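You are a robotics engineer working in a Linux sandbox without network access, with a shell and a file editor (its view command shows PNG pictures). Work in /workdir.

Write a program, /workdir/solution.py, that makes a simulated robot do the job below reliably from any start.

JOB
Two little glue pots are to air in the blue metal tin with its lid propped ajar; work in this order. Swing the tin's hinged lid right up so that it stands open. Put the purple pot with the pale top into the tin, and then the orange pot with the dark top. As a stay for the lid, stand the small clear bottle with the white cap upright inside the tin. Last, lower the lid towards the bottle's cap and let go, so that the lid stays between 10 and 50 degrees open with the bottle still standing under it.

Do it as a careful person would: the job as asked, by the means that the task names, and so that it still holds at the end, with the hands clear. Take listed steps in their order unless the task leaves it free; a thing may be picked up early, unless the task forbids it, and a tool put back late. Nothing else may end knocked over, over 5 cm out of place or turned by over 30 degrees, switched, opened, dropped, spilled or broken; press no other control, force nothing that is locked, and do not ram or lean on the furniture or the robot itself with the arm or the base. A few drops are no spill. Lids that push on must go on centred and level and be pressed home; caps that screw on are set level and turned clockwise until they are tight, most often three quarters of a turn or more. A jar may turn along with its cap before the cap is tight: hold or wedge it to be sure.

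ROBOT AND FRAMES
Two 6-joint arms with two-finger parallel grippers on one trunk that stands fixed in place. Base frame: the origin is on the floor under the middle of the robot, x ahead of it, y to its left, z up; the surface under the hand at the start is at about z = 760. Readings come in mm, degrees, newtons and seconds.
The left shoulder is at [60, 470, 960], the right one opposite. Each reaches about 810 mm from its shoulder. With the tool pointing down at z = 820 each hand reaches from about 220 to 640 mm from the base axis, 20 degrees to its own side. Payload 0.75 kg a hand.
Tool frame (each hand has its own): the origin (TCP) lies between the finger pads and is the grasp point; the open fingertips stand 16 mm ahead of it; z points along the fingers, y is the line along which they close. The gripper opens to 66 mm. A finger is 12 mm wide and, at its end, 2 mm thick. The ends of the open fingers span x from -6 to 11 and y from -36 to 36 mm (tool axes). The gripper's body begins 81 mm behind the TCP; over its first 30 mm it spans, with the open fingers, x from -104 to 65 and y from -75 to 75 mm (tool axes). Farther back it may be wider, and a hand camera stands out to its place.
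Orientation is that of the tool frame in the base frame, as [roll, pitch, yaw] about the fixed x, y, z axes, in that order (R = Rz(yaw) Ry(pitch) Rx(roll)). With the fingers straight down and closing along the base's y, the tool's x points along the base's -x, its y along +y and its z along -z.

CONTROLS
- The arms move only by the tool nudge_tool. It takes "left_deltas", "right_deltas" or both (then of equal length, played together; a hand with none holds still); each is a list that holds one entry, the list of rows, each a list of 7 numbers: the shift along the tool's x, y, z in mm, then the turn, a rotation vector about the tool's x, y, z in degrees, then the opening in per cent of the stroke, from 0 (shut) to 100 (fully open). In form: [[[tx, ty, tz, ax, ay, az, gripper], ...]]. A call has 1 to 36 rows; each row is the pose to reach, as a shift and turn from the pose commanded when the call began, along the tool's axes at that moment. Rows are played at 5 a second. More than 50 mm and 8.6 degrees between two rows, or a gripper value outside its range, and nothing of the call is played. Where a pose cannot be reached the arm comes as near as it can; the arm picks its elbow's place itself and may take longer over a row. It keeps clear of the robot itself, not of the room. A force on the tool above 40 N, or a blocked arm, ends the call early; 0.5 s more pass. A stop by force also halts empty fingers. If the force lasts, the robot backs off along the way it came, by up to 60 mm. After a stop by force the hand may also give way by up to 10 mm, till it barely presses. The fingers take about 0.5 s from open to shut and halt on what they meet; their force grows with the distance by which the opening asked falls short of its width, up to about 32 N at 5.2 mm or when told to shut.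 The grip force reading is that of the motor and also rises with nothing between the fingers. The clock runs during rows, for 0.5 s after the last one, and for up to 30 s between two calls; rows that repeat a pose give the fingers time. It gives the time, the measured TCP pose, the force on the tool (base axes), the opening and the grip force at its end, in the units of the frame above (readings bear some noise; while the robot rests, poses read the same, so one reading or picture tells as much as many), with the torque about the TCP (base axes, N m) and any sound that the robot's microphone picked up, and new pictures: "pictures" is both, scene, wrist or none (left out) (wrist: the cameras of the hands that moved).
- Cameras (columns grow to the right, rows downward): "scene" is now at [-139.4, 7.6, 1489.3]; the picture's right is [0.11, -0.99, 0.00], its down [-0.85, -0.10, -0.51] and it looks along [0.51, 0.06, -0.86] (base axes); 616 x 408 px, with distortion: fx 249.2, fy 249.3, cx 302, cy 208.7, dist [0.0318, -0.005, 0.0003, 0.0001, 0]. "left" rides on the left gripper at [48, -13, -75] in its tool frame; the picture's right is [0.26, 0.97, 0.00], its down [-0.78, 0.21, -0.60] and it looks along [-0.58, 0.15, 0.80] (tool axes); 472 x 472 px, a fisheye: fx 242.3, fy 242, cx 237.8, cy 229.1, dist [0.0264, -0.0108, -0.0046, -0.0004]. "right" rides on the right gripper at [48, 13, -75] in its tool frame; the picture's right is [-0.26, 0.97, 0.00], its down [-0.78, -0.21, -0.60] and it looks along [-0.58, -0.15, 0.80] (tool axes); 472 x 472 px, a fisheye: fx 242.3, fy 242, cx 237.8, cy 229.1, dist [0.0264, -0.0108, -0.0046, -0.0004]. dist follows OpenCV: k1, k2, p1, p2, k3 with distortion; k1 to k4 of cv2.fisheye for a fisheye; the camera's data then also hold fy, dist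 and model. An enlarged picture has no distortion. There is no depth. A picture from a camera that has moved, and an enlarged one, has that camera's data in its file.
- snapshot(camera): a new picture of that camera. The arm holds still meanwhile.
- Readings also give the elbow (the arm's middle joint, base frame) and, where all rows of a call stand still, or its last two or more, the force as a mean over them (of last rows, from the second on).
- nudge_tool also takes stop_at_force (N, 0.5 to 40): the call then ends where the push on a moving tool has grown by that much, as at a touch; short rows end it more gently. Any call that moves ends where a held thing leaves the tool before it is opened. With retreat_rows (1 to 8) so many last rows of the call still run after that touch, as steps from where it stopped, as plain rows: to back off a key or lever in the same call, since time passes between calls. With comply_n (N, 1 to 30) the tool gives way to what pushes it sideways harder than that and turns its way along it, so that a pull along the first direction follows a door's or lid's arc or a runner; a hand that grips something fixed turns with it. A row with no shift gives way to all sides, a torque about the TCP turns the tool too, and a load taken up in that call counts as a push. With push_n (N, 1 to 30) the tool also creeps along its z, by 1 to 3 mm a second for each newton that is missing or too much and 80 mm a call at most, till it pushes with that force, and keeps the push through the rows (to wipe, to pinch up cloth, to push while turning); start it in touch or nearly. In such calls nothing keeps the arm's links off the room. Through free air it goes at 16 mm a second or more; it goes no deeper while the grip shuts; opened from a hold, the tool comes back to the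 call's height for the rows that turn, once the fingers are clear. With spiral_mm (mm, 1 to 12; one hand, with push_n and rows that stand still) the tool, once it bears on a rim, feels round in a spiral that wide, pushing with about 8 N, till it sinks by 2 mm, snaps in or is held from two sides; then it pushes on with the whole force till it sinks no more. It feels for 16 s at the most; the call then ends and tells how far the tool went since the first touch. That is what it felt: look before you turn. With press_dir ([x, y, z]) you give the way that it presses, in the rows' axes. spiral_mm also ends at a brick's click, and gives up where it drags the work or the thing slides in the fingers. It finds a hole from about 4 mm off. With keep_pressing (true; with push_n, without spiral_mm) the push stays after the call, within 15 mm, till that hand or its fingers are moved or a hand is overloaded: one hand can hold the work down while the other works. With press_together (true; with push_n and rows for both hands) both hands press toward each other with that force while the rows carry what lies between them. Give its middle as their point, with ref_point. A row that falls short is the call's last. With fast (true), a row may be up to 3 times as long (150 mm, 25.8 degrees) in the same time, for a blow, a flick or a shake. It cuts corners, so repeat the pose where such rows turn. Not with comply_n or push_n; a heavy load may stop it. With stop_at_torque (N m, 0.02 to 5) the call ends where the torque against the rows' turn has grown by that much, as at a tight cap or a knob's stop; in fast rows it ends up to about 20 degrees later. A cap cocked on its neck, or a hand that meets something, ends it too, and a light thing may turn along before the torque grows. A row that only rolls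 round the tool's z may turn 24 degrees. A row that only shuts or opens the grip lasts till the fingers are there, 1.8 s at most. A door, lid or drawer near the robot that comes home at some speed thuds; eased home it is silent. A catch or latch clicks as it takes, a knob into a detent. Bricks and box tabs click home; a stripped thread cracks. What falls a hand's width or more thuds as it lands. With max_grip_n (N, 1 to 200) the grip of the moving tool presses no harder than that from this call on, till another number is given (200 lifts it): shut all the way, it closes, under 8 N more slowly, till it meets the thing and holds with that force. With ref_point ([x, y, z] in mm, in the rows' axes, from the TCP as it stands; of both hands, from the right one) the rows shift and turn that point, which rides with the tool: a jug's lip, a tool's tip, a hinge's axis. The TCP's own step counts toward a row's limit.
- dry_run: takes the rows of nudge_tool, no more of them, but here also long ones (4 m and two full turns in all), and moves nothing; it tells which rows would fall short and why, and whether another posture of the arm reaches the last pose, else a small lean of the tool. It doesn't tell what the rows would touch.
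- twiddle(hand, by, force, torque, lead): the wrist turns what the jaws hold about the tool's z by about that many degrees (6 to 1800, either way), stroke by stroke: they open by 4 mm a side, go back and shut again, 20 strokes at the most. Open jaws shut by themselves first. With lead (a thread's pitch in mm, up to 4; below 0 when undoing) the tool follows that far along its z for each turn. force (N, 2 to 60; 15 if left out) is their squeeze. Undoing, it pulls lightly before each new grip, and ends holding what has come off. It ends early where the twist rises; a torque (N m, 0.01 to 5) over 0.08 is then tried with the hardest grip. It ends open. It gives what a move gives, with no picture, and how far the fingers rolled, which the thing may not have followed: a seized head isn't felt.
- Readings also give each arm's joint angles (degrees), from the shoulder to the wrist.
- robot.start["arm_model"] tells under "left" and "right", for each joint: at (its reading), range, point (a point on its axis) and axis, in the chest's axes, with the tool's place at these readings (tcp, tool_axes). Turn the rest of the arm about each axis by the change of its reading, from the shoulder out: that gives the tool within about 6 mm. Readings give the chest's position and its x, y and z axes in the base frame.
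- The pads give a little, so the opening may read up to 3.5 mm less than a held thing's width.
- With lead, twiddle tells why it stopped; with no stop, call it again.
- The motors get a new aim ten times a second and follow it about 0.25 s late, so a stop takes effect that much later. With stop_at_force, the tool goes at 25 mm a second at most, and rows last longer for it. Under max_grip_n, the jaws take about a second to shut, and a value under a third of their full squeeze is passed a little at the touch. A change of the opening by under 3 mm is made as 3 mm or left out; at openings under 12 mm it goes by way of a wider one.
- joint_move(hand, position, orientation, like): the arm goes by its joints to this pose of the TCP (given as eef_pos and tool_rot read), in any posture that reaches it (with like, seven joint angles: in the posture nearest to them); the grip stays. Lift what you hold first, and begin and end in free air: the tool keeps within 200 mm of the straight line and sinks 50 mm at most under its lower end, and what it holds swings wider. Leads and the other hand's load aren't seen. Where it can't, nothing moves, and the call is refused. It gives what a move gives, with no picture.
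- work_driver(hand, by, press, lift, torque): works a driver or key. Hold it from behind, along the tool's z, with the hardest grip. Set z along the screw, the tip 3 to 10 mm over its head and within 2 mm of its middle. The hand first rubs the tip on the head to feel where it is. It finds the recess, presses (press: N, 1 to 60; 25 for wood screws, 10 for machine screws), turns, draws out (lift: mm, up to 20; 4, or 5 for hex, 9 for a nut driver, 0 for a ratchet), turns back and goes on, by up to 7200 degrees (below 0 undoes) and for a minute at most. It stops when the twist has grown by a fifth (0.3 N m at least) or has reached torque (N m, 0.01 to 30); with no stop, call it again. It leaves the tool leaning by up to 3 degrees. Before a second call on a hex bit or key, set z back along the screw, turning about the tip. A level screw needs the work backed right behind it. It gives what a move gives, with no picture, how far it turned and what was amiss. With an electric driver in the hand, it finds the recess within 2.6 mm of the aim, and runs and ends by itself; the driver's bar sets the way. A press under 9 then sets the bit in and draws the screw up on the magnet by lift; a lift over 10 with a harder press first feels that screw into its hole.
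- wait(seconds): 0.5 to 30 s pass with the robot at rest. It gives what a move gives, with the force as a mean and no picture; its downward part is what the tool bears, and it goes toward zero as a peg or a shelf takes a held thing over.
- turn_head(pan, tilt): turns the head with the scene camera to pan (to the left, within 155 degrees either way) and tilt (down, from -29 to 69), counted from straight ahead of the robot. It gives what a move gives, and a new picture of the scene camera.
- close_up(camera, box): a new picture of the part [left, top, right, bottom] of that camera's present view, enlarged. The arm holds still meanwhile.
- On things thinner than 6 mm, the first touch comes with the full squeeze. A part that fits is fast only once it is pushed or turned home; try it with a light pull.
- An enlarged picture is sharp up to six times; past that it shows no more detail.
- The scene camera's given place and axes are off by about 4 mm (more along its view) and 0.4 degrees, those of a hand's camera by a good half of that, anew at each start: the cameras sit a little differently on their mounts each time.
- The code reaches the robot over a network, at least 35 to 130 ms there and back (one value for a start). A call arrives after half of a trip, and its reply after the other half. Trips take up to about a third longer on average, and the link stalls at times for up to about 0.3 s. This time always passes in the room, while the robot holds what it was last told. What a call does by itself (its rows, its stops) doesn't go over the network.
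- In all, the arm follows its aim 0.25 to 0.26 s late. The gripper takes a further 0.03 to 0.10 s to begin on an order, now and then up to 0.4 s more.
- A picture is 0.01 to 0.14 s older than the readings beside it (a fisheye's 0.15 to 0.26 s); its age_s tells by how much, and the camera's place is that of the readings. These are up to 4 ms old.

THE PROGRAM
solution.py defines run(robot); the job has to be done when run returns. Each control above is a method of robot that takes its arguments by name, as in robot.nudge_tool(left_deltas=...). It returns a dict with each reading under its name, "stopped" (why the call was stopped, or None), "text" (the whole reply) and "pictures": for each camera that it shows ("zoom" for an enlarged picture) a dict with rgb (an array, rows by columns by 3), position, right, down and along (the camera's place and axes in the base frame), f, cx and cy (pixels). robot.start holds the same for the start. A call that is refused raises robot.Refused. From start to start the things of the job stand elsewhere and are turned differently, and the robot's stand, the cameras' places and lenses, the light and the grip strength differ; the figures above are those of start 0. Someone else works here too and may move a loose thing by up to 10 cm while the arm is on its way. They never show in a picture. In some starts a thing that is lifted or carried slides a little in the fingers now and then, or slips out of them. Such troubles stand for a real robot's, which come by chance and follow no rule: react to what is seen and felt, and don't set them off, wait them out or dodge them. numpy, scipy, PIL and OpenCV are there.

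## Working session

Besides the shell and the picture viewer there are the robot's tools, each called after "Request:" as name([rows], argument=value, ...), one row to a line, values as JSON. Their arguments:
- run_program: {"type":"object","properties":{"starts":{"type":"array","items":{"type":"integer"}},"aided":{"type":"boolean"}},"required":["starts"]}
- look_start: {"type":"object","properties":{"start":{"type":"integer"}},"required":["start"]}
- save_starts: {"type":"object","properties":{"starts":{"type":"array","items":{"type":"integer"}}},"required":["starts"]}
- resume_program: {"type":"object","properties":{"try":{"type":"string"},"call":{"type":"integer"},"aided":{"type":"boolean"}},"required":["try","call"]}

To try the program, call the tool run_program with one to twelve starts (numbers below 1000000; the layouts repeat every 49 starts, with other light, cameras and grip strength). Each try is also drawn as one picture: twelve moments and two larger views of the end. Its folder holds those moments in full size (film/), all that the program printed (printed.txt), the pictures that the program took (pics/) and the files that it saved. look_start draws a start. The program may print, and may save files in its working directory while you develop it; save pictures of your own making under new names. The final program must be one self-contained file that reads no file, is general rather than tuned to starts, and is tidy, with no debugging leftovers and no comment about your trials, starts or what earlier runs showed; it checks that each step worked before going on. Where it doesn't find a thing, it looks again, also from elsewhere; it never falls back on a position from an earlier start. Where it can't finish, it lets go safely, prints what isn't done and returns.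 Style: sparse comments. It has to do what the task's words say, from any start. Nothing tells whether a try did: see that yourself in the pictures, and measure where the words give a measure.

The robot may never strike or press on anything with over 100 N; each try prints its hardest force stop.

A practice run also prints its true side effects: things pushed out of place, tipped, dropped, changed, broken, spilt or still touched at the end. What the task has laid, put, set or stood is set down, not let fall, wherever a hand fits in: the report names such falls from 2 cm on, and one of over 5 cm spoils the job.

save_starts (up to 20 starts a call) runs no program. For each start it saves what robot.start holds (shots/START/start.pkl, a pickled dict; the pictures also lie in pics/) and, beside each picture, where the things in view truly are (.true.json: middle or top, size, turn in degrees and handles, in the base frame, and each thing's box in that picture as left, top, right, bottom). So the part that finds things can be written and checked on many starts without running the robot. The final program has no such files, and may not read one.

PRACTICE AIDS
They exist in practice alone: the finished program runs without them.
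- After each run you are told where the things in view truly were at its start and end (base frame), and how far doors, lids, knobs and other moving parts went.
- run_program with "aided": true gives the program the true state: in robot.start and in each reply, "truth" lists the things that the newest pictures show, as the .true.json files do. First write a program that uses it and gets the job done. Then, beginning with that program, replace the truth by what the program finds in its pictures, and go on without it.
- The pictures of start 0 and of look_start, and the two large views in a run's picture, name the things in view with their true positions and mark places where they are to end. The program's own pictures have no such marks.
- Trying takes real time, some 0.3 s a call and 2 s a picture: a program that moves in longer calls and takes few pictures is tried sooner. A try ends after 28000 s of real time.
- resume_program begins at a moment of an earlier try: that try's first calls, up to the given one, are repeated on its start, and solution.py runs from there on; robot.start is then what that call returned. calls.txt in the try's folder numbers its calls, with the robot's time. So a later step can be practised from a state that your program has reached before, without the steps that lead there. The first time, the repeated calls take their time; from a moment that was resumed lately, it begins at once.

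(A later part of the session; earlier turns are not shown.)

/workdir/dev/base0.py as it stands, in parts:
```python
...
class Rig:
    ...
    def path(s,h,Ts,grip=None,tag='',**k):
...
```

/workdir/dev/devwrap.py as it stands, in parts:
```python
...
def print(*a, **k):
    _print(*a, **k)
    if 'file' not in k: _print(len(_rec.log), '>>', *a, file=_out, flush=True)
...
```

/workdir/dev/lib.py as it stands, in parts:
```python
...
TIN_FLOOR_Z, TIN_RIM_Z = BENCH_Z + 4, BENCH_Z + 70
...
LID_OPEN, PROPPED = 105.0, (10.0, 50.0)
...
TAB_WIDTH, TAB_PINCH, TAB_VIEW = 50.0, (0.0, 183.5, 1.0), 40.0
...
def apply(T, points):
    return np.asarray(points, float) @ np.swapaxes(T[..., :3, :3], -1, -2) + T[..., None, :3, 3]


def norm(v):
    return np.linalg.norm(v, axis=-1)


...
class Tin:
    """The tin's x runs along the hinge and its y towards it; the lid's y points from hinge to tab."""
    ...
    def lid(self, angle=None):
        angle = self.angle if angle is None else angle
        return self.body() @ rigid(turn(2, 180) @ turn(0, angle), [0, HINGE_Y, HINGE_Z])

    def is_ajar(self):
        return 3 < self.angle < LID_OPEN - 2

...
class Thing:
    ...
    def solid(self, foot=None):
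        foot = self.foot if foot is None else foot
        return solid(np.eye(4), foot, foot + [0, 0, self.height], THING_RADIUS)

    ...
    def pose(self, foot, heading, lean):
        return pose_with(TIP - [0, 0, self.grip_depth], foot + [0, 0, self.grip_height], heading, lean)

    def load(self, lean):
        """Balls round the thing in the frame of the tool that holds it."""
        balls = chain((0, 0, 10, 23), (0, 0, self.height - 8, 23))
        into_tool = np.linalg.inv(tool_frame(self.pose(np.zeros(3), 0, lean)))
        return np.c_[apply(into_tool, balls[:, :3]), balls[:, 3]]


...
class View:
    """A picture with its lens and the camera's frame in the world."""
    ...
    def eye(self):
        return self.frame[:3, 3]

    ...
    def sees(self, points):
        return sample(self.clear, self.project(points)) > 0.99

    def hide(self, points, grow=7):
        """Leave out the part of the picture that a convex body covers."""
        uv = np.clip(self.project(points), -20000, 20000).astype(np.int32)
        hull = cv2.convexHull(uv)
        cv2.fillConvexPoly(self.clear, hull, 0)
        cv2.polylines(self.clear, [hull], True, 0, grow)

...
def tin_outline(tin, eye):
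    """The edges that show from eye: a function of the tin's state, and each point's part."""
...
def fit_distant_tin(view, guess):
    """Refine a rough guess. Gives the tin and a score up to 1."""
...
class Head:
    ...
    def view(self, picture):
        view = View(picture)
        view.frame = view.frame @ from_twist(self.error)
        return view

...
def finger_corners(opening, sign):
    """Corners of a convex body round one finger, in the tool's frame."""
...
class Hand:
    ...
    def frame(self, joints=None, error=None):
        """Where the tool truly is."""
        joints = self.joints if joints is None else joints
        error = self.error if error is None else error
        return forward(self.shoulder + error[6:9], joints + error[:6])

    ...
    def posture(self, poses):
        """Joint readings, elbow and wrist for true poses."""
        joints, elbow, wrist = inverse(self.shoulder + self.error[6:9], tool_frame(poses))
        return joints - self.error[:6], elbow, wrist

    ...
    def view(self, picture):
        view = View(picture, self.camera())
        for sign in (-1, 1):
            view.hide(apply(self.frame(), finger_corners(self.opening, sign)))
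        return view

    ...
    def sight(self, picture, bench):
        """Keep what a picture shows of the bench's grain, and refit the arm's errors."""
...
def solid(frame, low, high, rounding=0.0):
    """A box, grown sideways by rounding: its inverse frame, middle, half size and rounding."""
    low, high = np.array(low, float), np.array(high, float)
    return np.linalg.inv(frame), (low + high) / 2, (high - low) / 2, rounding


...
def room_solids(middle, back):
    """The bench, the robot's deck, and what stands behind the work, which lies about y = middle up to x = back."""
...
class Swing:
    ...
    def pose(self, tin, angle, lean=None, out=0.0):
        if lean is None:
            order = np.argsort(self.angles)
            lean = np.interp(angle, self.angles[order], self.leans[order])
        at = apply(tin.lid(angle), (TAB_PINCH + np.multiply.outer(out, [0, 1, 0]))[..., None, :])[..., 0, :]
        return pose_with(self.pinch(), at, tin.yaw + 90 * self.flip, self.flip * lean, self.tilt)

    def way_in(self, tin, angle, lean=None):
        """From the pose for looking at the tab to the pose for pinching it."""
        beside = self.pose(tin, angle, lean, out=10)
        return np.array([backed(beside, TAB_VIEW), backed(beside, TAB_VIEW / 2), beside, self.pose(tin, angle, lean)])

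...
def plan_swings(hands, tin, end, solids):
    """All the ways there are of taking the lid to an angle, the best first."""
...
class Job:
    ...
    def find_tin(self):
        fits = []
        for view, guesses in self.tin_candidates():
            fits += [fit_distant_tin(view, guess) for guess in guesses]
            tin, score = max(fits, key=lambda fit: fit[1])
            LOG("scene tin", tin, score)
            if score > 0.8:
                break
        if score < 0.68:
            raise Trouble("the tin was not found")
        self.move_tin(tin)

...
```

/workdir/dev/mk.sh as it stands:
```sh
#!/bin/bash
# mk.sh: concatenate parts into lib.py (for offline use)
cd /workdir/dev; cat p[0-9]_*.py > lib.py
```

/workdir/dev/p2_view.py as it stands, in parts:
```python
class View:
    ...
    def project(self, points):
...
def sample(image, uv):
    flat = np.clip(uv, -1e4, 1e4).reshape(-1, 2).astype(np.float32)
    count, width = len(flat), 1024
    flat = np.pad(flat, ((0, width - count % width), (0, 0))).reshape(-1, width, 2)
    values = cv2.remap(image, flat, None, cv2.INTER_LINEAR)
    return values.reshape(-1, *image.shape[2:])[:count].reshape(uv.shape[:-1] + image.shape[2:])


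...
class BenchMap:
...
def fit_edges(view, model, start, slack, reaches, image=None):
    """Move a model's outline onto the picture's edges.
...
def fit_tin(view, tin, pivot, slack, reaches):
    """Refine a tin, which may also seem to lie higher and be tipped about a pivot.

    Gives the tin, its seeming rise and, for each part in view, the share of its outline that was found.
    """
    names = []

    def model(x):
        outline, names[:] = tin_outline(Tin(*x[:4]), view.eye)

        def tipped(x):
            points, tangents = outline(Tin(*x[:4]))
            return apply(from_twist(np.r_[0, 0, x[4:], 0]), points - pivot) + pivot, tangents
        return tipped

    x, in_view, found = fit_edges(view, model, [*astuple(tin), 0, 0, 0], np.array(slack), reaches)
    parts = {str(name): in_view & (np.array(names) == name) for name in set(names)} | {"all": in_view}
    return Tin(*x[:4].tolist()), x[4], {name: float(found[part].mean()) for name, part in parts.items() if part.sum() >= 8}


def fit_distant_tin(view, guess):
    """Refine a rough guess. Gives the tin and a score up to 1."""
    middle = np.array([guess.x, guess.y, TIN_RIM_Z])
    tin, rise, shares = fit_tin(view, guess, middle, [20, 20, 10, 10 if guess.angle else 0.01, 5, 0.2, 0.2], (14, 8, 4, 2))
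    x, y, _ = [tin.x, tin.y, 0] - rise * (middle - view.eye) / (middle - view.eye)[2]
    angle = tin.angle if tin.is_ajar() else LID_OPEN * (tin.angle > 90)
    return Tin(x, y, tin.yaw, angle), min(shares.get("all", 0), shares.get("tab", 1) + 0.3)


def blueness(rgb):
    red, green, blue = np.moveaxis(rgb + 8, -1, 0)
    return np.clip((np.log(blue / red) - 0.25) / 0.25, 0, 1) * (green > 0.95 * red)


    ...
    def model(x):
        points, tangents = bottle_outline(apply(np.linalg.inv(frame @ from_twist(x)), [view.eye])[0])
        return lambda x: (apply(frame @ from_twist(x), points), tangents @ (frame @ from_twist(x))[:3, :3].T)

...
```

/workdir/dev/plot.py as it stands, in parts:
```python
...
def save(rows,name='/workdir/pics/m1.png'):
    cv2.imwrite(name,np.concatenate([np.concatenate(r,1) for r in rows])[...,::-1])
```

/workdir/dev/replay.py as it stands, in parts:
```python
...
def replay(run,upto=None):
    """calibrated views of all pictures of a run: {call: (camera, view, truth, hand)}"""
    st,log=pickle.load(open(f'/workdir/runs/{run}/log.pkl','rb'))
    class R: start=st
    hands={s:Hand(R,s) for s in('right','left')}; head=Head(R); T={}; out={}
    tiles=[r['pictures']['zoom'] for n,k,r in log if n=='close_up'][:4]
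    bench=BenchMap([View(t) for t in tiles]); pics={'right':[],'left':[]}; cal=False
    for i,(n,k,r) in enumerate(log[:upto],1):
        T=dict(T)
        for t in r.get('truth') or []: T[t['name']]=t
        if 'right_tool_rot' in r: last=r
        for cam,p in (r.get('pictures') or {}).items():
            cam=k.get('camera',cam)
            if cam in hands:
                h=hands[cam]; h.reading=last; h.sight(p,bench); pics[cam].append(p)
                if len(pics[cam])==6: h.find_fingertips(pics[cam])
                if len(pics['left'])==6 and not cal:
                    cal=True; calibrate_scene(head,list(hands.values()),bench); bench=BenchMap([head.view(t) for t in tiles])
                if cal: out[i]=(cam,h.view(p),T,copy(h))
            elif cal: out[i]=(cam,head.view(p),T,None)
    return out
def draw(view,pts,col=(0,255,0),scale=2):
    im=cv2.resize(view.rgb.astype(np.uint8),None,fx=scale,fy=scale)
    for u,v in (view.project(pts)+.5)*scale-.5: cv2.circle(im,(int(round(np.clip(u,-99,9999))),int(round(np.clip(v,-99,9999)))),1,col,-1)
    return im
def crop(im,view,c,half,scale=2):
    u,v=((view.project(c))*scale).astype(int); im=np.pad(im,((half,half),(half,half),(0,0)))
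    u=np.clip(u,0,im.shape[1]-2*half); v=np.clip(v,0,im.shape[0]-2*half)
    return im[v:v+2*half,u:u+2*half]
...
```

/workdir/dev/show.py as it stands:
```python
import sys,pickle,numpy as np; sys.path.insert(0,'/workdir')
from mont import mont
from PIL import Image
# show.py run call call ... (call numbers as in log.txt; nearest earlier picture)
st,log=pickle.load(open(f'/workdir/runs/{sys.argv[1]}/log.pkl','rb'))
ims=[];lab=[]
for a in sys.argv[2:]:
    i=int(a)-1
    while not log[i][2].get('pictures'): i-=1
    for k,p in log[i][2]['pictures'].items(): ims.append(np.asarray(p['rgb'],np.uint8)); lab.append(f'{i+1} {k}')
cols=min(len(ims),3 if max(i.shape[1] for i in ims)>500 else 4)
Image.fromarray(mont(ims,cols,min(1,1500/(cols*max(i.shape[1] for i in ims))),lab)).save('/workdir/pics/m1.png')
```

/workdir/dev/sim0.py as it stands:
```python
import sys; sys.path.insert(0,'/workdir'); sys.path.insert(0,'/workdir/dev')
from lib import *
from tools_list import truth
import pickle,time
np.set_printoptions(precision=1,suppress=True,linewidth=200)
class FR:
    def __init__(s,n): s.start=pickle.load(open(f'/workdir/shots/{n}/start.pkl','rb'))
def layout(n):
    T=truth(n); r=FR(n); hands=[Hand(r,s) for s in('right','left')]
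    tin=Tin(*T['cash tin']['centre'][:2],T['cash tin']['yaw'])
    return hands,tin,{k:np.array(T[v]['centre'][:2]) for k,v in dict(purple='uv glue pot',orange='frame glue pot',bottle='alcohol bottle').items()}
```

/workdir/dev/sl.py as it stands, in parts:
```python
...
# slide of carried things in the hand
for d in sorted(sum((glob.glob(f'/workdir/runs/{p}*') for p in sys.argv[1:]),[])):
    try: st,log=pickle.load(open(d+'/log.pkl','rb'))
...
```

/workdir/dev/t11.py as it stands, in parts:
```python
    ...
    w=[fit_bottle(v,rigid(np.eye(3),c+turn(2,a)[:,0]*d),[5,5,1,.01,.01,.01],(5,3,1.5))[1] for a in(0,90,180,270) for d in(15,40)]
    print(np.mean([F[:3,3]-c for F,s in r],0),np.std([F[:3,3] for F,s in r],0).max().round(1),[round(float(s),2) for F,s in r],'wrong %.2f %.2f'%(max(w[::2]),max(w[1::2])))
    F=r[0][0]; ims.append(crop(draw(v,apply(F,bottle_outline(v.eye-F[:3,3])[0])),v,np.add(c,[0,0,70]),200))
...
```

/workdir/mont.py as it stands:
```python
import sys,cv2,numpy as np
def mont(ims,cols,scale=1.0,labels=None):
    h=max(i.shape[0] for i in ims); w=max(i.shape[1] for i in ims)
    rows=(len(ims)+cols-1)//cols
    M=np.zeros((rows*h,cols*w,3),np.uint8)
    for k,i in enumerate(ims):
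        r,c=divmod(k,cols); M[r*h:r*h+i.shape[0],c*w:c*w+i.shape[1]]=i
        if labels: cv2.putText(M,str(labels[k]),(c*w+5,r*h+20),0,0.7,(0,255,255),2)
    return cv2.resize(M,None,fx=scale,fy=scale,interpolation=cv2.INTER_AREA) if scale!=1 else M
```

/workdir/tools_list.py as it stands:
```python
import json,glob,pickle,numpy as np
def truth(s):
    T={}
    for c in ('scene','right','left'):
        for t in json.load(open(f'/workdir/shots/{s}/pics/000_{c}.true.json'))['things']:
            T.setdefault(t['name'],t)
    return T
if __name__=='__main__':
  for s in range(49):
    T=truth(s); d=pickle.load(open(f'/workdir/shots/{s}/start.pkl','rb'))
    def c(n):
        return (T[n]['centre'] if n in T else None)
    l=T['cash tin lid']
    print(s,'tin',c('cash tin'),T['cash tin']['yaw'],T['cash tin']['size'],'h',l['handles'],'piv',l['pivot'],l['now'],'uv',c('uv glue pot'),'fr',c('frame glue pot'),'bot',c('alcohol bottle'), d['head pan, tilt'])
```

Request:
resume_program(try="016_start142", call=51, aided=true)

```text
start 142: the program ran to its end; ended at 142 s after 24 calls; force stops 0; side effects: cash tin lid is still touched; picture: runs/017_start142/film.png
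truly, at the start (base frame, mm): cash tin lid middle [421.0, -67.0, 832.0], turned to -0.0 degrees (shut 0.0, open 105.0); uv glue pot middle [331.0, -249.0, 769.0], turned 108.0 degrees; cash tin middle [420.0, -66.0, 795.0], turned 56.0 degrees; frame glue pot middle [344.0, -331.0, 769.0], turned 23.0 degrees; alcohol bottle middle [397.0, 137.0, 808.0], turned -157.0 degrees; lid middle [397.0, 137.0, 852.0], turned -157.0 degrees; screen heating plate plug middle [565.0, 220.0, 802.0], turned 90.0 degrees
truly, at the end (base frame, mm): cash tin lid middle [342.0, -30.0, 919.0], turned to 84.9 degrees (shut 0.0, open 105.0); uv glue pot middle [331.0, -249.0, 769.0], turned 108.0 degrees; cash tin middle [405.0, -80.0, 795.0], turned 52.0 degrees; frame glue pot middle [344.0, -331.0, 769.0], turned 23.0 degrees; alcohol bottle middle [397.0, 137.0, 808.0], turned -157.0 degrees; lid middle [397.0, 137.0, 852.0], turned -157.0 degrees; nylon spudger middle [330.0, 650.0, 762.0], turned 90.0 degrees; screen heating plate plug middle [565.0, 220.0, 802.0], turned 90.0 degrees; opening pick middle [402.0, 650.0, 760.0], turned 90.0 degrees; uv curing lamp plug middle [565.0, 520.0, 802.0], turned 90.0 degrees; wireless charging pad plug middle [565.0, 370.0, 802.0], turned 90.0 degrees; opening pick middle [402.0, 710.0, 760.0], turned 90.0 degrees; screen heating plate cord middle [632.0, 191.0, 780.0]; bubble wrap middle [718.0, -34.0, 761.0], its own corners [[767.0, -86.0, 761.0], [773.0, 10.0, 761.0], [669.0, 18.0, 761.0], [663.0, -78.0, 761.0]], 100% lying open; tape roll middle [734.0, -30.0, 770.0], turned 20.0 degrees; ultrasonic bath plug middle [565.0, 710.0, 802.0], turned 90.0 degrees
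truly, parts that move: cash tin lid turns from 0 (shut) to 105 (open) degrees: -0 at the start, -0 to 85 on the way, 84.9 at the end; parts box lid turns from 0 (shut) to 150 (open) degrees: -0 at the start, -0 to -0 on the way, -0 at the end; blower bulb slides from 0 (shut) to 14 (open) mm: -0 at the start, -0 to -0 on the way, -0 at the end; purple tweezers leg turns from 0 (shut) to 1 (open) degrees: -0 at the start, -0 to -0 on the way, -0 at the end
```

```bash
cd /workdir/dev && sed -n '/^51 /,$p' ../runs/017_start142/log.txt | cut -c1-150; python show.py 017_start142 53 57 61 63 65 67 69 71 73 75 && echo ok
```

```text
51   T cash tin [420.0, -66.0, 795.0] 55.00 0
52   T cash tin lid 8.30
52   T cash tin [420.0, -67.0, 795.0] 55.00 0
52 part [ 490.9 -122.7  869.5  144.8    8.    -4. ] [-0.2  0.9  3.3] 49.80 [-1.0, -1.1, -11.3]
54   T cash tin lid 17.40
54 part [ 485.2 -118.7  896.2  144.8    4.    -4. ] [0.  1.5 2.1] 49.80 [-2.1, -2.7, -11.1]
56   T cash tin lid 25.40
56   T cash tin [419.0, -67.0, 795.0] 55.00 0
56 part [ 476.1 -112.3  921.4  144.8   -0.8   -4. ] [-0.4  2.5  4.2] 49.80 [17.7, 13.8, -3.1]
58   T cash tin lid 34.00
58   T cash tin [420.0, -67.0, 795.0] 55.00 0
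58 part [ 463.7 -103.5  944.4  144.8   -7.8   -4. ] [-1.5  2.   3.5] 49.80 [17.7, 15.6, -2.6]
59   T cash tin lid 34.10
60   T cash tin lid 42.90
60   T cash tin [420.0, -66.0, 795.0] 55.00 0
60 part [448.4 -92.7 964.7 144.8 -14.7  -4. ] [-2.   1.7  2.3] 49.80 [3.6, 1.3, -8.2]
62   T cash tin lid 52.10
62 part [431.3 -80.7 982.7 144.8 -16.   -4. ] [-1.6  1.2  1.1] 49.80 [0.2, -2.6, -11.1]
64   T cash tin lid 61.50
64   T cash tin [420.0, -66.0, 795.0] 54.00 0
64 part [412.4 -67.4 997.7 144.8 -15.2  -4. ] [-0.4  0.3 -0.5] 49.80 [-3.2, -6.2, -6.9]
65   T cash tin lid 61.60
66   T cash tin lid 68.50
66   T cash tin [419.0, -67.0, 795.0] 53.00 0
66 part [ 396.6  -56.2 1008.4  144.8   -6.9   -4. ] [-1.4  1.1  1.3] 50.10 [-16.5, -24.6, -11.1]
68   T cash tin lid 73.40
68   T cash tin [418.0, -67.0, 795.0] 53.00 0
68 part [ 387.2  -49.6 1013.8  144.8    2.3   -4. ] [-1.3  0.9  1.9] 50.40 [-5.3, -7.2, -2.0]
70   T cash tin lid 79.20
70   T cash tin [420.0, -72.0, 795.0] 50.00 0
70 part [ 379.1  -43.9 1017.4  144.8   11.5   -4. ] [-0.5 -0.3  2.3] 49.30 [-3.9, -4.2, -2.0]
71   T cash tin lid 79.30
72   T cash tin lid 83.10
72   T cash tin [419.0, -75.0, 795.0] 49.00 0
72 part [ 370.8  -38.1 1020.   144.8   20.7   -4. ] [-2.   0.7  3.6] 49.00 [15.2, 15.4, 12.1]
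74   # nudge_tool ['stopped in row 4 (right hand): the held thing left the tool; the commanded pose is now the measured one']
74   T cash tin lid 85.00
74   T cash tin [406.0, -79.0, 795.0] 51.00 0
74 part [ 362.5  -32.2 1021.6  144.8   29.9   -4. ] [-2.8  1.8  1.2] 21.00 [-4.8, -5.5, -3.9]
75   T cash tin lid 84.90
75   T cash tin [405.0, -80.0, 795.0] 52.00 0
ok
```

View /workdir/pics/m1.png

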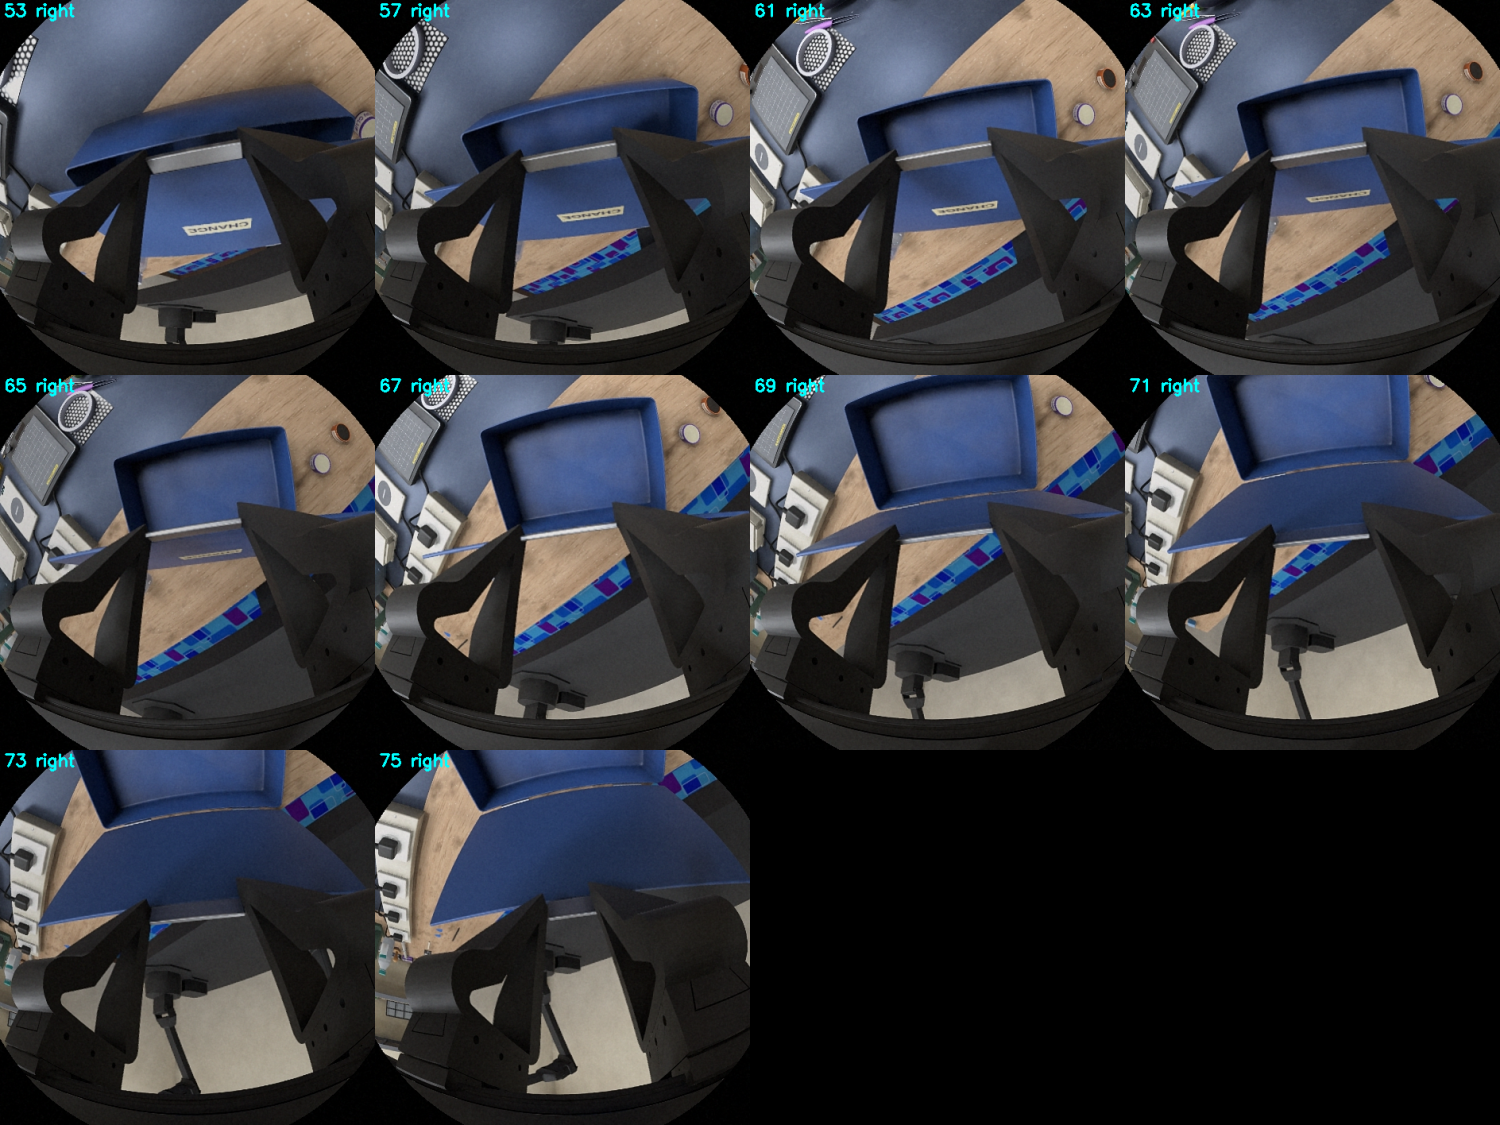

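```bash
cd /workdir/dev && cat > t12.py <<'E'
from sim0 import *
for n in range(49):
    hands,tin,P=layout(n); t0=time.time()
    S=room_solids(tin.y,520)+[solid(np.eye(4),[*P[k],760],[*P[k],h],17) for k,h in(('purple',778),('orange',778),('bottle',859))]
    out=plan_swings(hands,tin,104,S)
    def span(o,tin): return norm(o.hand.posture(np.r_[o.pose(tin,o.angles),o.way_in(tin,tin.angle)])[2]-o.hand.shoulder).max()
    if not out: print(n,'NONE'); continue
    flat=[o for o in out if not o.tilt]
    f=lambda o:f'{o.hand.side[0]}{o.flip:+d}/{o.tilt:.0f} c{o.cost:.1f} s{span(o,tin):.0f} askew {(o.leans+o.angles-90)[::7].round()}'
    if span(out[0],tin)>572 or out[0].tilt: print(n,int(tin.x),int(tin.y),int(tin.yaw),f(out[0]),'|',f(flat[0]) if flat and out[0].tilt else '',flush=True)
E
python t12.py | sed 's/  */ /g'
```

```text
2 431 42 0 r+1/-0 c1.3 s574 askew [-22. 17. 51. 102.] | 
4 456 3 11 r+1/-0 c1.5 s574 askew [-54. -15. 39. 102.] | 
10 447 -28 162 r-1/-0 c2.4 s576 askew [-126. -91. -53. -18.] | 
11 420 -81 63 r-1/0 c1.2 s575 askew [-94. -71. -61. -70.] | 
12 445 -31 173 l+1/0 c2.2 s580 askew [-78. -19. 43. 106.] | 
17 427 -60 56 r+1/-8 c4.0 s579 askew [-78. -59. -29. 66.] | 
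18 471 -52 -161 r-1/-4 c3.8 s575 askew [-122. -95. -61. -14.] | 
25 433 -177 170 r-1/-0 c0.8 s574 askew [-90. -55. -21. 2.] | 
26 463 -15 -143 l+1/0 c2.0 s584 askew [-70. -35. 23. 82.] | 
31 417 -64 66 r-1/0 c1.4 s573 askew [-102. -79. -65. -70.] | 
33 442 3 103 r+1/-4 c4.2 s585 askew [-126. -95. -57. -26.] | 
35 409 -73 61 r-1/4 c1.7 s574 askew [-82. -67. -61. -70.] | r-1/0 c2.8 s583 askew [-94. -71. -49. 78.]
44 420 -66 56 r+1/-4 c3.0 s584 askew [-82. -63. -33. 78.] | 
46 438 -37 97 r-1/0 c2.2 s575 askew [-122. -87. -53. -18.] | 
```

```bash
cd /workdir/dev && cat > mkset.py <<'E'
# cache calibrated scene zooms of the tin and wrist views with truth -> sets/RUN.pkl
from replay import *
import re,glob,os
os.makedirs('sets',exist_ok=True)
for d in sorted(sum((glob.glob(f'/workdir/runs/{p}*') for p in sys.argv[1:]),[])):
    run=d.split('/')[-1]
    if os.path.exists(f'sets/{run}.pkl') or not os.path.exists(d+'/log.pkl'): continue
    L=open(d+'/log.txt').read().split('\n'); V=replay(run); out=[]
    st,log=pickle.load(open(d+'/log.pkl','rb'))
    for c,(cam,v,T,h) in V.items():
        tags=[l.split(' ',1)[1] for l in L if l.startswith(f'{c} ') and not l.startswith(f'{c}   ')]
        pic=list(log[c-1][2]['pictures'].values())[0]
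        tr={k:T[k] for k in ('cash tin','cash tin lid','uv glue pot','frame glue pot','alcohol bottle') if k in T}
        out.append(dict(run=run,call=c,cam=cam,pic=pic,frame=v.frame,tags=tags,truth=tr,tool=h.frame() if h else None,opening=h.opening if h else None))
    pickle.dump(out,open(f'sets/{run}.pkl','wb')); print(run,len(out),flush=True)
E
cat > data.py <<'E'
from replay import *
import glob,re
def items(tag,runs='*'):
    for f in sorted(glob.glob(f'/workdir/dev/sets/{runs}.pkl')):
        for it in pickle.load(open(f,'rb')):
            if any(re.match(tag,t) for t in it['tags']):
                v=View(it['pic'],it['frame'])
                if it['tool'] is not None:
                    for sign in (-1,1): v.hide(apply(it['tool'],finger_corners(it['opening'],sign)))
                T=it['truth']; it['view']=v
                if 'cash tin' in T: it['tin']=Tin(*T['cash tin']['centre'][:2],T['cash tin']['yaw'],max(0,T['cash tin lid']['now']))
                yield it
E
(timeout 570 python mkset.py 016_start1[01] > /dev/null &  timeout 570 python mkset.py 016_start1[234] 014_start{12,20,33,8} >/dev/null; wait); ls sets; du -sh sets; df -h /workdir | tail -1
```

```text
014_start12.pkl
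014_start20.pkl
014_start33.pkl
014_start8.pkl
016_start102.pkl
016_start105.pkl
016_start113.pkl
016_start114.pkl
016_start116.pkl
016_start117.pkl
016_start121.pkl
016_start124.pkl
016_start128.pkl
016_start133.pkl
016_start137.pkl
016_start142.pkl
496M	sets
/dev/vda        252G  4.3G   77G   6% /
```

```bash
cd /workdir/dev && cat > t16.py <<'E'
from data import *
rng=np.random.default_rng(0); seen=set(); R=[]
for it in items('scene tin'):
    t=it['tin']; v=it['view']
    if it['cam']!='scene' or it['pic'].get('model') or not v.sees([t.x,t.y,830]): continue
    key=(it['run'],round(t.angle/10),round(v.focal[0]/100))
    if key in seen: continue
    seen.add(key)
    g=Tin(t.x+rng.normal()*3,t.y+rng.normal()*3,t.yaw+rng.normal(),t.angle if t.is_ajar() else 105.*(t.angle>90))
    f,s=fit_distant_tin(v,g)
    wrong=[replace(g,angle=a) for a in (0,20,60,105) if abs(a-t.angle)>15]+[replace(g,yaw=g.yaw+180),replace(g,x=g.x+50),replace(g,y=g.y+50)]
    W=[fit_distant_tin(v,w) for w in wrong]
    W=[w for w in W if norm(np.subtract(astuple(w[0]),astuple(f)))>9]; w=max(W,key=lambda w:w[1])
    R.append((s,w[1]))
    if s<0.85 or w[1]>0.6: print(it['run'],it['call'],'f%.0f'%v.focal[0],np.array(astuple(t)),'%.2f'%s,np.array(astuple(f))-astuple(t),'wrong %.2f'%w[1],np.array(astuple(w[0]))-astuple(t),flush=True)
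R=np.array(R); print(len(R),np.percentile(R[:,0],[0,5,25,50]).round(2)*100,np.percentile(R[:,1],[50,75,95,100])*100)
E
time python t16.py | sed 's/  */ /g'
```

```text
014_start12 69 f888 [445. -35. 173. 105.] 0.90 [-3. 0.3 0.8 0. ] wrong 0.66 [ -3.2 -0.1 180.7 0. ]
014_start20 39 f1107 [ 430. -18. -116. 0.] 0.99 [-2.4 -0.6 -0.3 0. ] wrong 0.78 [-0.9 -0.3 -0.3 97. ]
014_start20 66 f793 [ 430. -12. -115. 105.] 0.84 [-3.2 -1.3 -0.6 0. ] wrong 0.54 [ 1.8 -0.1 179.6 -2.1]
014_start33 39 f1236 [442. 3. 103. 0.] 1.00 [4.2 1.4 0.4 0. ] wrong 0.72 [ 7.4 0. 0.3 55.8]
014_start33 115 f1331 [433. 5. 103. 105.] 0.91 [ 2. 0.8 -0. 0. ] wrong 0.63 [ -0.1 -0.7 -0. -67. ]
014_start8 83 f1042 [417. -84. 137. 105.] 0.91 [ 1.3 -0.2 -0.5 0. ] wrong 0.63 [ -1.5 -3.1 179.4 0. ]
016_start102 41 f1131 [456. 3. 11. 0.] 0.87 [-6.3 -1. -0.4 0. ] wrong 0.73 [ -6.2 -1.1 179.5 0. ]
016_start102 60 f901 [457. 3. 11. 105.] 0.87 [-8.2 -0.4 -0.6 0. ] wrong 0.62 [ -8.2 -0.4 -0.5 -43.1]
016_start105 41 f1098 [429. -27. -12. 0.] 0.97 [ 3.2 -5.2 -0.5 0. ] wrong 0.67 [ 4.8 -5.6 -0.2 105. ]
016_start105 60 f818 [430. -26. -12. 105.] 0.79 [ 1.3 -4.4 -0.6 0. ] wrong 0.69 [ 1.5 -5.3 -0.2 -44.7]
016_start105 61 f617 [430. -26. -12. 105.] 0.91 [ 1.3 -4.5 -0.5 0. ] wrong 0.71 [ 0.7 -1.3 -0.3 -105. ]
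016_start116 41 f1095 [ 471. -52. -161. 0.] 0.99 [0.5 1.9 0.6 0. ] wrong 0.72 [ 2.4 1.9 0.6 101.7]
016_start116 58 f817 [ 473. -65. -159. 105.] 0.90 [-0.4 1.6 -0.3 0. ] wrong 0.76 [ -0.6 2.2 0.3 -44.9]
016_start116 136 f1207 [ 476. -65. -159. 14.5] 0.92 [ 0.5 2.2 -0.3 -0.1] wrong 0.67 [ 1.1 1.7 -0.5 46.3]
016_start117 41 f1116 [451. -57. 13. 0.] 0.90 [-3.1 -2.7 0.1 0. ] wrong 0.77 [ -3. -2.8 180.1 0. ]
016_start117 60 f904 [451. -58. 12. 105.] 0.43 [-5.5 -1.8 0.6 0. ] wrong 0.54 [ -5.7 -2.7 0.9 -47.2]
016_start117 61 f664 [451. -58. 12. 105.] 0.40 [-5.6 -1.9 0.5 0. ] wrong 0.53 [ -7.2 -1.6 0.7 -105. ]
016_start117 63 f1100 [451. -58. 12. 105.] 0.79 [-5.3 -1.8 0.5 0. ] wrong 0.64 [ -5.5 -1.5 180.6 0. ]
016_start117 96 f988 [451. -58. 12. 105.] 0.83 [-5.4 -1.8 0.5 0. ] wrong 0.69 [37.1 7.6 0.7 -7.2]
016_start117 142 f1219 [451. -58. 12. 105.] 0.80 [-5.4 -1.8 0.5 0. ] wrong 0.63 [ -5.7 -1.4 180.5 0. ]
016_start121 41 f1095 [423. -24. -10. 0.] 0.97 [2.9 5.6 0.9 0. ] wrong 0.66 [ 4.6 5.4 0.8 105. ]
016_start121 59 f818 [424. -25. -9. 105.] 0.80 [1.7 6.9 0.2 0. ] wrong 0.66 [ 0.7 10.2 0.3 -105. ]
016_start124 41 f1072 [ 463. -15. -143. 0.] 0.97 [-2.3 4.3 0.4 0. ] wrong 0.76 [ -0.5 4.5 0.4 105. ]
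016_start124 139 f1176 [ 456. -23. -136. 14.1] 0.96 [-2.2 3.6 0.8 0.1] wrong 0.60 [ 0.3 4. 0.8 49.9]
016_start133 68 f1192 [406. -75. 61. 105.] 0.83 [-2.2 2.2 -0. 0. ] wrong 0.58 [ -5.9 1.8 180.2 -89.1]
016_start142 60 f762 [398. -81. 51. 84.6] 0.63 [-1.9 -2.9 0.1 0.1] wrong 0.47 [-2.5 -4.3 0. 20.4]
016_start142 85 f475 [398. -81. 51. 84.6] 0.91 [-1.8 -3.1 0.1 0.4] wrong 0.62 [ -5.3 -4.1 179.7 4.1]
016_start142 107 f582 [400. -79. 51. 83.6] 0.92 [-2.2 -2.9 0.5 0.6] wrong 0.67 [-2.3 -3.4 0.9 21.4]
016_start142 108 f398 [400. -79. 51. 83.6] 0.91 [-2. -2.4 0.5 0.3] wrong 0.61 [ -3.5 -3.1 180. 2.5]
62 [40. 79. 89. 92.] [55.9 65.4 75.6 77.8]
real	0m35.006s
user	0m34.190s
sys	0m0.955s
```

```bash
cd /workdir/dev && python - <<'E'
s=open('p2_view.py').read()
old=s[s.index("    x, in_view, found = fit_edges(view, model, [*astuple(tin), 0, 0, 0]"):s.index("def blueness")]
new='''    x, in_view, found = fit_edges(view, model, [*astuple(tin), 0, 0, 0], np.array(slack), reaches)
    by_blue = sample(cv2.dilate(blueness(view.rgb), np.ones((5, 5))), view.project(model.last(x)[0])) > 0.5
    found &= by_blue | (np.array(names) == "tab")
    parts = {str(name): in_view & (np.array(names) == name) for name in set(names)} | {"all": in_view}
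    return Tin(*x[:4].tolist()), x[4], {name: float(found[part].mean()) for name, part in parts.items() if part.sum() >= 8}


def fit_distant_tin(view, guess):
    """Refine a rough guess. Gives the tin and a score up to 1."""
    middle = np.array([guess.x, guess.y, TIN_RIM_Z])
    tin, rise, shares = fit_tin(view, guess, middle, [20, 20, 10, 10 if guess.angle else 0.01, 5, 0.2, 0.2], (14, 8, 4, 2))
    x, y, _ = [tin.x, tin.y, 0] - rise * (middle - view.eye) / (middle - view.eye)[2]
    angle = tin.angle if tin.is_ajar() else LID_OPEN * (tin.angle > 90)
    fit_distant_tin.shares = shares
    return Tin(x, y, tin.yaw, angle), shares.get("all", 0)


'''
s=s.replace(old,new).replace("        return tipped\n","        model.last = tipped\n        return tipped\n")
open('p2_view.py','w').write(s)
E
./mk.sh; sed -i "s/    f,s=fit_distant_tin(v,g)/    f,s=fit_distant_tin(v,g); sh=fit_distant_tin.shares/; s/W=\[fit_distant_tin(v,w) for w in wrong\]/W=[(*fit_distant_tin(v,w),fit_distant_tin.shares) for w in wrong]/; s/if s<0.85 or w\[1\]>0.6: print(.*/F=lambda d:' '.join(f'{k[:2]}{x*100:.0f}' for k,x in sorted(d.items()))\n    if s<0.83 or w[1]>0.66: print(it['run'][4:],it['call'],'a%.0f'%t.angle,F(sh),'| wrong',(np.array(astuple(w[0]))-astuple(t)).round(),F(w[2]),flush=True)/" t16.py; python t16.py | sed 's/  */ /g'
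```

```text
start12 39 a0 al93 bo9 la94 li100 ta97 | wrong [ -1. 1. 181. 0.] al78 bo0 la91 li100 ta17
start20 39 a0 al69 bo0 la0 li98 ta100 | wrong [ -3. -1. 180. 0.] al51 bo0 la0 li93 ta0
start20 66 a105 al74 bo53 li94 ta87 | wrong [ -2. -2. -1. -47.] al44 bo62 li35 ta0
start20 67 a105 al83 bo73 li93 ta87 | wrong [ -4. -2. -1. -105.] al47 bo0 la44 li69 ta13
start20 200 a20 al80 bo48 la100 li97 ta83 | wrong [ -1. 0. 180. 7.] al45 bo63 la34 li40 ta10
start33 39 a0 al91 bo0 la100 li100 ta100 | wrong [ 4. 1. 180. 0.] al76 bo0 la100 li100 ta3
start33 57 a0 al91 bo0 la100 li100 ta97 | wrong [ 4. 1. 181. 0.] al76 bo0 la100 li100 ta7
start33 115 a105 al76 bo68 la78 li74 ta100 | wrong [ -0. -1. -0. -67.] al55 bo76 la25 li51
start8 39 a0 al62 bo0 la16 li86 ta83 | wrong [ 3. -1. 180. 0.] al50 bo0 la25 li81 ta10
start8 40 a0 al67 bo0 la19 li88 ta83 | wrong [ 3. -1. 180. 0.] al51 bo0 la28 li80 ta7
start8 56 a0 al63 bo0 la19 li86 ta83 | wrong [ 4. -0. 180. 0.] al49 bo0 la19 li83 ta3
start8 57 a0 al65 bo0 la31 li81 ta100 | wrong [ 4. -0. 180. 0.] al48 bo0 la31 li73 ta20
start8 83 a105 al59 bo67 li47 ta77 | wrong [ -0. 0. -1. -105.] al36 bo0 la0 li63 ta10
start102 41 a0 al68 bo19 la28 li88 ta83 | wrong [ -6. -1. 180. 0.] al65 bo18 la38 li89 ta43
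start105 41 a0 al53 bo0 la0 li61 ta100 | wrong [ 3. -5. 180. 0.] al43 bo0 la0 li67 ta17
start105 60 a105 al75 bo46 li99 ta97 | wrong [ 0. -2. -0. -105.] al63 bo0 la0 li84 ta77
start113 41 a0 al81 bo0 la100 li95 ta83 | wrong [ 1. -4. 179. 0.] al72 bo0 la100 li100 ta3
start113 59 a105 al71 bo69 li68 ta87 | wrong [ -2. -4. -0. -105.] al39 bo0 la3 li68 ta10
start114 41 a0 al74 bo0 la72 li90 ta83 | wrong [ 4. -1. 180. 0.] al63 bo0 la72 li94 ta3
start114 59 a105 al72 bo73 li69 ta80 | wrong [ -0. 1. 0. -105.] al45 bo0 la6 li77 ta13
start114 154 a24 al81 bo67 la88 li91 ta80 | wrong [ 6. -3. 0. 36.] al35 bo31 la3 li37 ta73
start116 41 a0 al77 bo0 la44 li99 ta100 | wrong [ 2. 2. 0. 62.] al60 bo71 li48 ta14
start116 58 a105 al82 bo70 li93 ta93 | wrong [ -1. 2. 0. -45.] al62 bo63 li63 ta57
start116 136 a14 al82 bo62 la100 li90 ta87 | wrong [ 1. 2. -0. 46.] al53 bo54 li50 ta54
start117 41 a0 al78 bo4 la94 li91 ta80 | wrong [ -3. -3. 180. 0.] al75 bo4 la94 li93 ta47
start117 60 a105 al72 bo79 li82 ta13 | wrong [ -7. -2. 1. -105.] al50 bo4 la0 li86 ta13
start117 61 a105 al73 bo87 li75 ta10 | wrong [ -7. -2. 1. -105.] al59 bo7 la0 li99 ta23
start117 63 a105 al73 bo79 li62 ta92 | wrong [ -5. -1. 181. 0.] al54 bo76 li14
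start117 96 a105 al77 bo79 li76 | wrong [37. 8. 1. -7.] al69 bo56 li88
start117 142 a105 al74 bo79 li62 ta93 | wrong [ -6. -1. 181. 0.] al52 bo70 li19
start121 41 a0 al91 bo0 la100 li95 ta100 | wrong [ 3. 5. 181. 0.] al76 bo0 la100 li94 ta13
start121 59 a105 al76 bo49 li100 ta93 | wrong [ 1. 10. 0. -105.] al60 bo0 la0 li85 ta53
start124 41 a0 al84 bo0 la100 li95 ta100 | wrong [ -2. 4. 180. 0.] al69 bo0 la100 li95 ta3
start124 61 a105 al78 bo60 li97 ta87 | wrong [ -3. 3. -0. -84.] al47 bo60 la56 li45 ta7
start128 41 a0 al82 bo0 la100 li97 ta83 | wrong [ -1. 4. 180. 0.] al72 bo0 la100 li100 ta3
start128 59 a105 al73 bo71 li73 ta83 | wrong [ -5. 8. 181. 0.] al46 bo49 li42
start133 41 a0 al57 bo0 la0 li78 ta93 | wrong [ -1. 2. 180. 0.] al43 bo0 la0 li77 ta3
start133 50 a0 al58 bo0 la0 li81 ta90 | wrong [ -1. 2. 180. 0.] al45 bo0 la0 li81 ta3
start133 68 a105 al55 bo61 la0 li67 ta53 | wrong [ -6. 2. 180. -89.] al52 bo38 la81 li47 ta73
start133 143 a19 al76 bo53 la100 li83 ta83 | wrong [-4. 2. 1. 31.] al44 bo65 la69 li35 ta0
start137 41 a0 al86 bo0 la100 li99 ta100 | wrong [ 0. 1. 180. 0.] al72 bo0 la100 li100 ta3
start137 60 a105 al68 bo68 la31 li71 ta100 | wrong [ -5. 1. 0. -105.] al47 bo0 la38 li74 ta3
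start142 41 a0 al83 bo0 la100 li99 ta83 | wrong [ -1. -4. 179. 0.] al71 bo0 la100 li99 ta3
start142 59 a85 al82 bo63 la94 li96 ta67 | wrong [ -4. -2. 0. -85.] al44 bo0 la16 li72 ta10
start142 60 a85 al72 bo62 la91 li84 ta33 | wrong [ -5. -1. 1. -85.] al38 bo0 la16 li61 ta10
start142 62 a85 al79 bo63 la91 li93 ta57 | wrong [ -6. -3. 180. 1.] al38 bo36 li42
start142 85 a85 al81 bo68 la100 li80 ta100 | wrong [ -5. -2. 1. -85.] al42 bo7 la19 li64 ta20
start142 107 a84 al82 bo72 la100 li80 ta100 | wrong [-2. -3. 1. 21.] al52 bo66 la0 li43
start142 108 a84 al82 bo69 la100 li81 ta100 | wrong [ -5. -3. 0. -84.] al44 bo15 la19 li66 ta17
62 [53. 58. 73. 79.] [49.5 61.7 75.8 78.5]
```

```bash
cd /workdir/dev && python - <<'E'
s=open('p2_view.py').read()
s=s.replace('''    by_blue = sample(cv2.dilate(blueness(view.rgb), np.ones((5, 5))), view.project(model.last(x)[0])) > 0.5
    found &= by_blue | (np.array(names) == "tab")
''','').replace("        model.last = tipped\n","")
s=s.replace('''    fit_distant_tin.shares = shares
    return Tin(x, y, tin.yaw, angle), shares.get("all", 0)
''','''    sight = apply(np.linalg.inv(tin.lid()), [view.eye])[0] - TAB_PINCH
    marks = [shares.get(part, 1) + 0.3 for part in ("tab", "label") if abs(sight[2]) > 0.2 * norm(sight)]
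    return Tin(x, y, tin.yaw, angle), min([shares.get("all", 0)] + marks)
''')
open('p2_view.py','w').write(s)
E
./mk.sh; cat > t16.py <<'E'
from data import *
rng=np.random.default_rng(0); seen=set(); R=[]
for it in items('scene tin'):
    t=it['tin']; v=it['view']
    if it['cam']!='scene' or it['pic'].get('model') or not v.sees([t.x,t.y,830]): continue
    key=(it['run'],round(t.angle/10),round(v.focal[0]/100))
    if key in seen: continue
    seen.add(key)
    g=Tin(t.x+rng.normal()*3,t.y+rng.normal()*3,t.yaw+rng.normal(),t.angle if t.is_ajar() else 105.*(t.angle>90))
    f,s=fit_distant_tin(v,g)
    wrong=[replace(g,angle=a) for a in (0,15,30,45,60,75,90,105)]+[replace(g,yaw=g.yaw+180),replace(g,x=g.x+50),replace(g,y=g.y+50)]
    W=[fit_distant_tin(v,w) for w in wrong]
    ok=[w[1] for w in W[:8] if norm(np.subtract(astuple(w[0]),astuple(f)))<4]
    W=[w for w in W if norm(np.subtract(astuple(w[0]),astuple(f)))>9]; w=max(W,key=lambda w:w[1])
    R.append((s,w[1]))
    if s<0.8 or w[1]>s-0.12 or not ok: print(it['run'],it['call'],'f%.0f'%v.focal[0],'a%.0f'%t.angle,'%.2f'%s,len(ok),'wrong %.2f'%w[1],np.array(astuple(w[0]))-astuple(t),flush=True)
R=np.array(R); print(len(R),np.percentile(R[:,0],[0,5,25,50]).round(2)*100,np.percentile(R[:,1],[50,75,95,100])*100)
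E
cat > t17.py <<'E'
from data import *
rng=np.random.default_rng(0); R={}
for it in items('wrist tin','016*'):
    if it['run'].endswith('142') and it['call']>55: continue
    v=it['view']; m=re.match(r'wrist tin Tin\((.*?)\) (\S+) all=(\S+)',[t for t in it['tags'] if t.startswith('wrist')][0]); t=Tin(*map(float,m.group(1).split(',')))
    if abs(t.angle-it['tin'].angle)>5: continue
    if it['opening']<45: continue
    ref=fit_tin(v,t,it['tool'][:3,3],[3,3,.7,0.01,.8,.2,.2],(8,5,3,1.5))
    ref=fit_tin(v,ref[0],it['tool'][:3,3],[1.2,1.2,.3,0.01,.8,.2,.2],(3,1.5))
    if ref[2]['all']<0.8: print(it['run'],it['call'],ref[2])
    tab=lambda t: apply(t.lid(),[TAB_PINCH])[0]
    for k in range(3):
        g=Tin(t.x+rng.normal()*3,t.y+rng.normal()*3,t.yaw+rng.normal()*.7,t.angle)
        for name,sl,re_ in (('old',[1.2,1.2,.3,.01,.8,.2,.2],(5,3,1.5)),('w3',[3,3,.7,.01,.8,.2,.2],(5,3,1.5)),('w3r8',[3,3,.7,.01,.8,.2,.2],(8,5,3,1.5)),('w5r10',[5,5,1.5,.01,.8,.2,.2],(10,6,3,1.5))):
            f=fit_tin(v,g,it['tool'][:3,3],sl,re_)
            R.setdefault(name,[]).append((norm(tab(f[0])+[0,0,f[1]]-tab(ref[0])-[0,0,ref[1]]),f[2]['all']))
for k,r in R.items():
    r=np.array(r); print(k,len(r),'err',np.percentile(r[:,0],[50,90,97,100]),'share',np.percentile(r[:,1],[0,3,10,50])*100,'bad accepted',((r[:,0]>2)&(r[:,1]>.6)).sum())
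E
(python t16.py | sed 's/  */ /g') & python t17.py; wait
```

```text
016_start105 48 {'body': 0.875, 'lid': 0.6382978723404256, 'tab': 1.0, 'all': 0.7956989247311828}
016_start113 171 {'lid': 0.868421052631579, 'tab': 0.7, 'all': 0.7941176470588235}
016_start114 143 {'lid': 0.8297872340425532, 'tab': 0.4, 'all': 0.6623376623376623}
016_start114 145 {'lid': 0.7428571428571429, 'tab': 0.6333333333333333, 'all': 0.6923076923076923}
016_start116 49 {'lid': 0.047619047619047616, 'tab': 0.7857142857142857, 'all': 0.46938775510204084}
016_start121 47 {'body': 1.0, 'lid': 0.5, 'tab': 0.9666666666666667, 'all': 0.7340425531914894}
016_start124 127 {'body': 0.6666666666666666, 'lid': 1.0, 'tab': 0.5333333333333333, 'all': 0.7352941176470589}
016_start128 162 {'lid': 0.8529411764705882, 'tab': 0.4666666666666667, 'all': 0.671875}
016_start133 47 {'lid': 0.6756756756756757, 'tab': 0.23333333333333334, 'all': 0.4857142857142857}
old 135 err [ 1.   6.9 12.3 18.2] share [28.8 55.1 67.6 92.2] bad accepted 38
w3 135 err [ 0.4  6.5 13.9 16.7] share [28.8 59.5 68.6 93. ] bad accepted 36
w3r8 135 err [ 0.3  4.9 10.6 17.9] share [27.7 59.4 70.9 93.5] bad accepted 27
w5r10 135 err [ 0.2  5.1  9.4 15. ] share [27.4 42.6 68.4 93.5] bad accepted 27
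014_start20 66 f793 a105 0.84 1 wrong 0.79 [ -2.4 -1.7 -1.1 -57.2]
016_start105 60 f818 a105 0.79 1 wrong 0.69 [ 1.5 -5.3 -0.2 -44.7]
016_start117 60 f904 a105 0.77 1 wrong 0.53 [ -5.5 -2.3 0.9 -16.8]
016_start117 61 f664 a105 0.78 1 wrong 0.53 [ -5.5 -2.3 0.8 -16.8]
016_start117 63 f1100 a105 0.79 1 wrong 0.64 [ -5.5 -1.5 180.6 0. ]
016_start117 142 f1219 a105 0.80 1 wrong 0.63 [ -5.7 -1.4 180.5 0. ]
016_start142 60 f762 a85 0.63 1 wrong 0.47 [-2.5 -4.3 0. 20.4]
62 [63. 79. 89. 92.] [62.4 68.3 77.6 83.9]
```

```bash
cd /workdir/dev && cat > v2.py <<'E'
from data import *
# v2.py run:call ...  wrist views with logged tin fit, cropped at the tab
ims=[];lab=[]
for a in sys.argv[1:]:
    run,c=a.split(':')
    for it in items('wrist tin',run):
        if it['call']!=int(c): continue
        v=it['view']; m=re.match(r'wrist tin Tin\((.*?)\) (\S+) all=(\S+)',[t for t in it['tags'] if t.startswith('wrist')][0]); t=Tin(*map(float,m.group(1).split(',')))
        o,names=tin_outline(t,v.eye); pts=o(t)[0]+[0,0,float(m.group(2))]
        im=draw(v,pts[v.sees(pts)],scale=2); ims.append(crop(im,v,apply(t.lid(),[TAB_PINCH])[0],250)); lab.append(f'{run} {c} {m.group(3)}')
save(ims,3,lab)
E
python v2.py 016_start116:49 016_start116:47 016_start133:47 016_start114:143 016_start114:145 016_start128:162 && echo ok
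```

```text
ok
```

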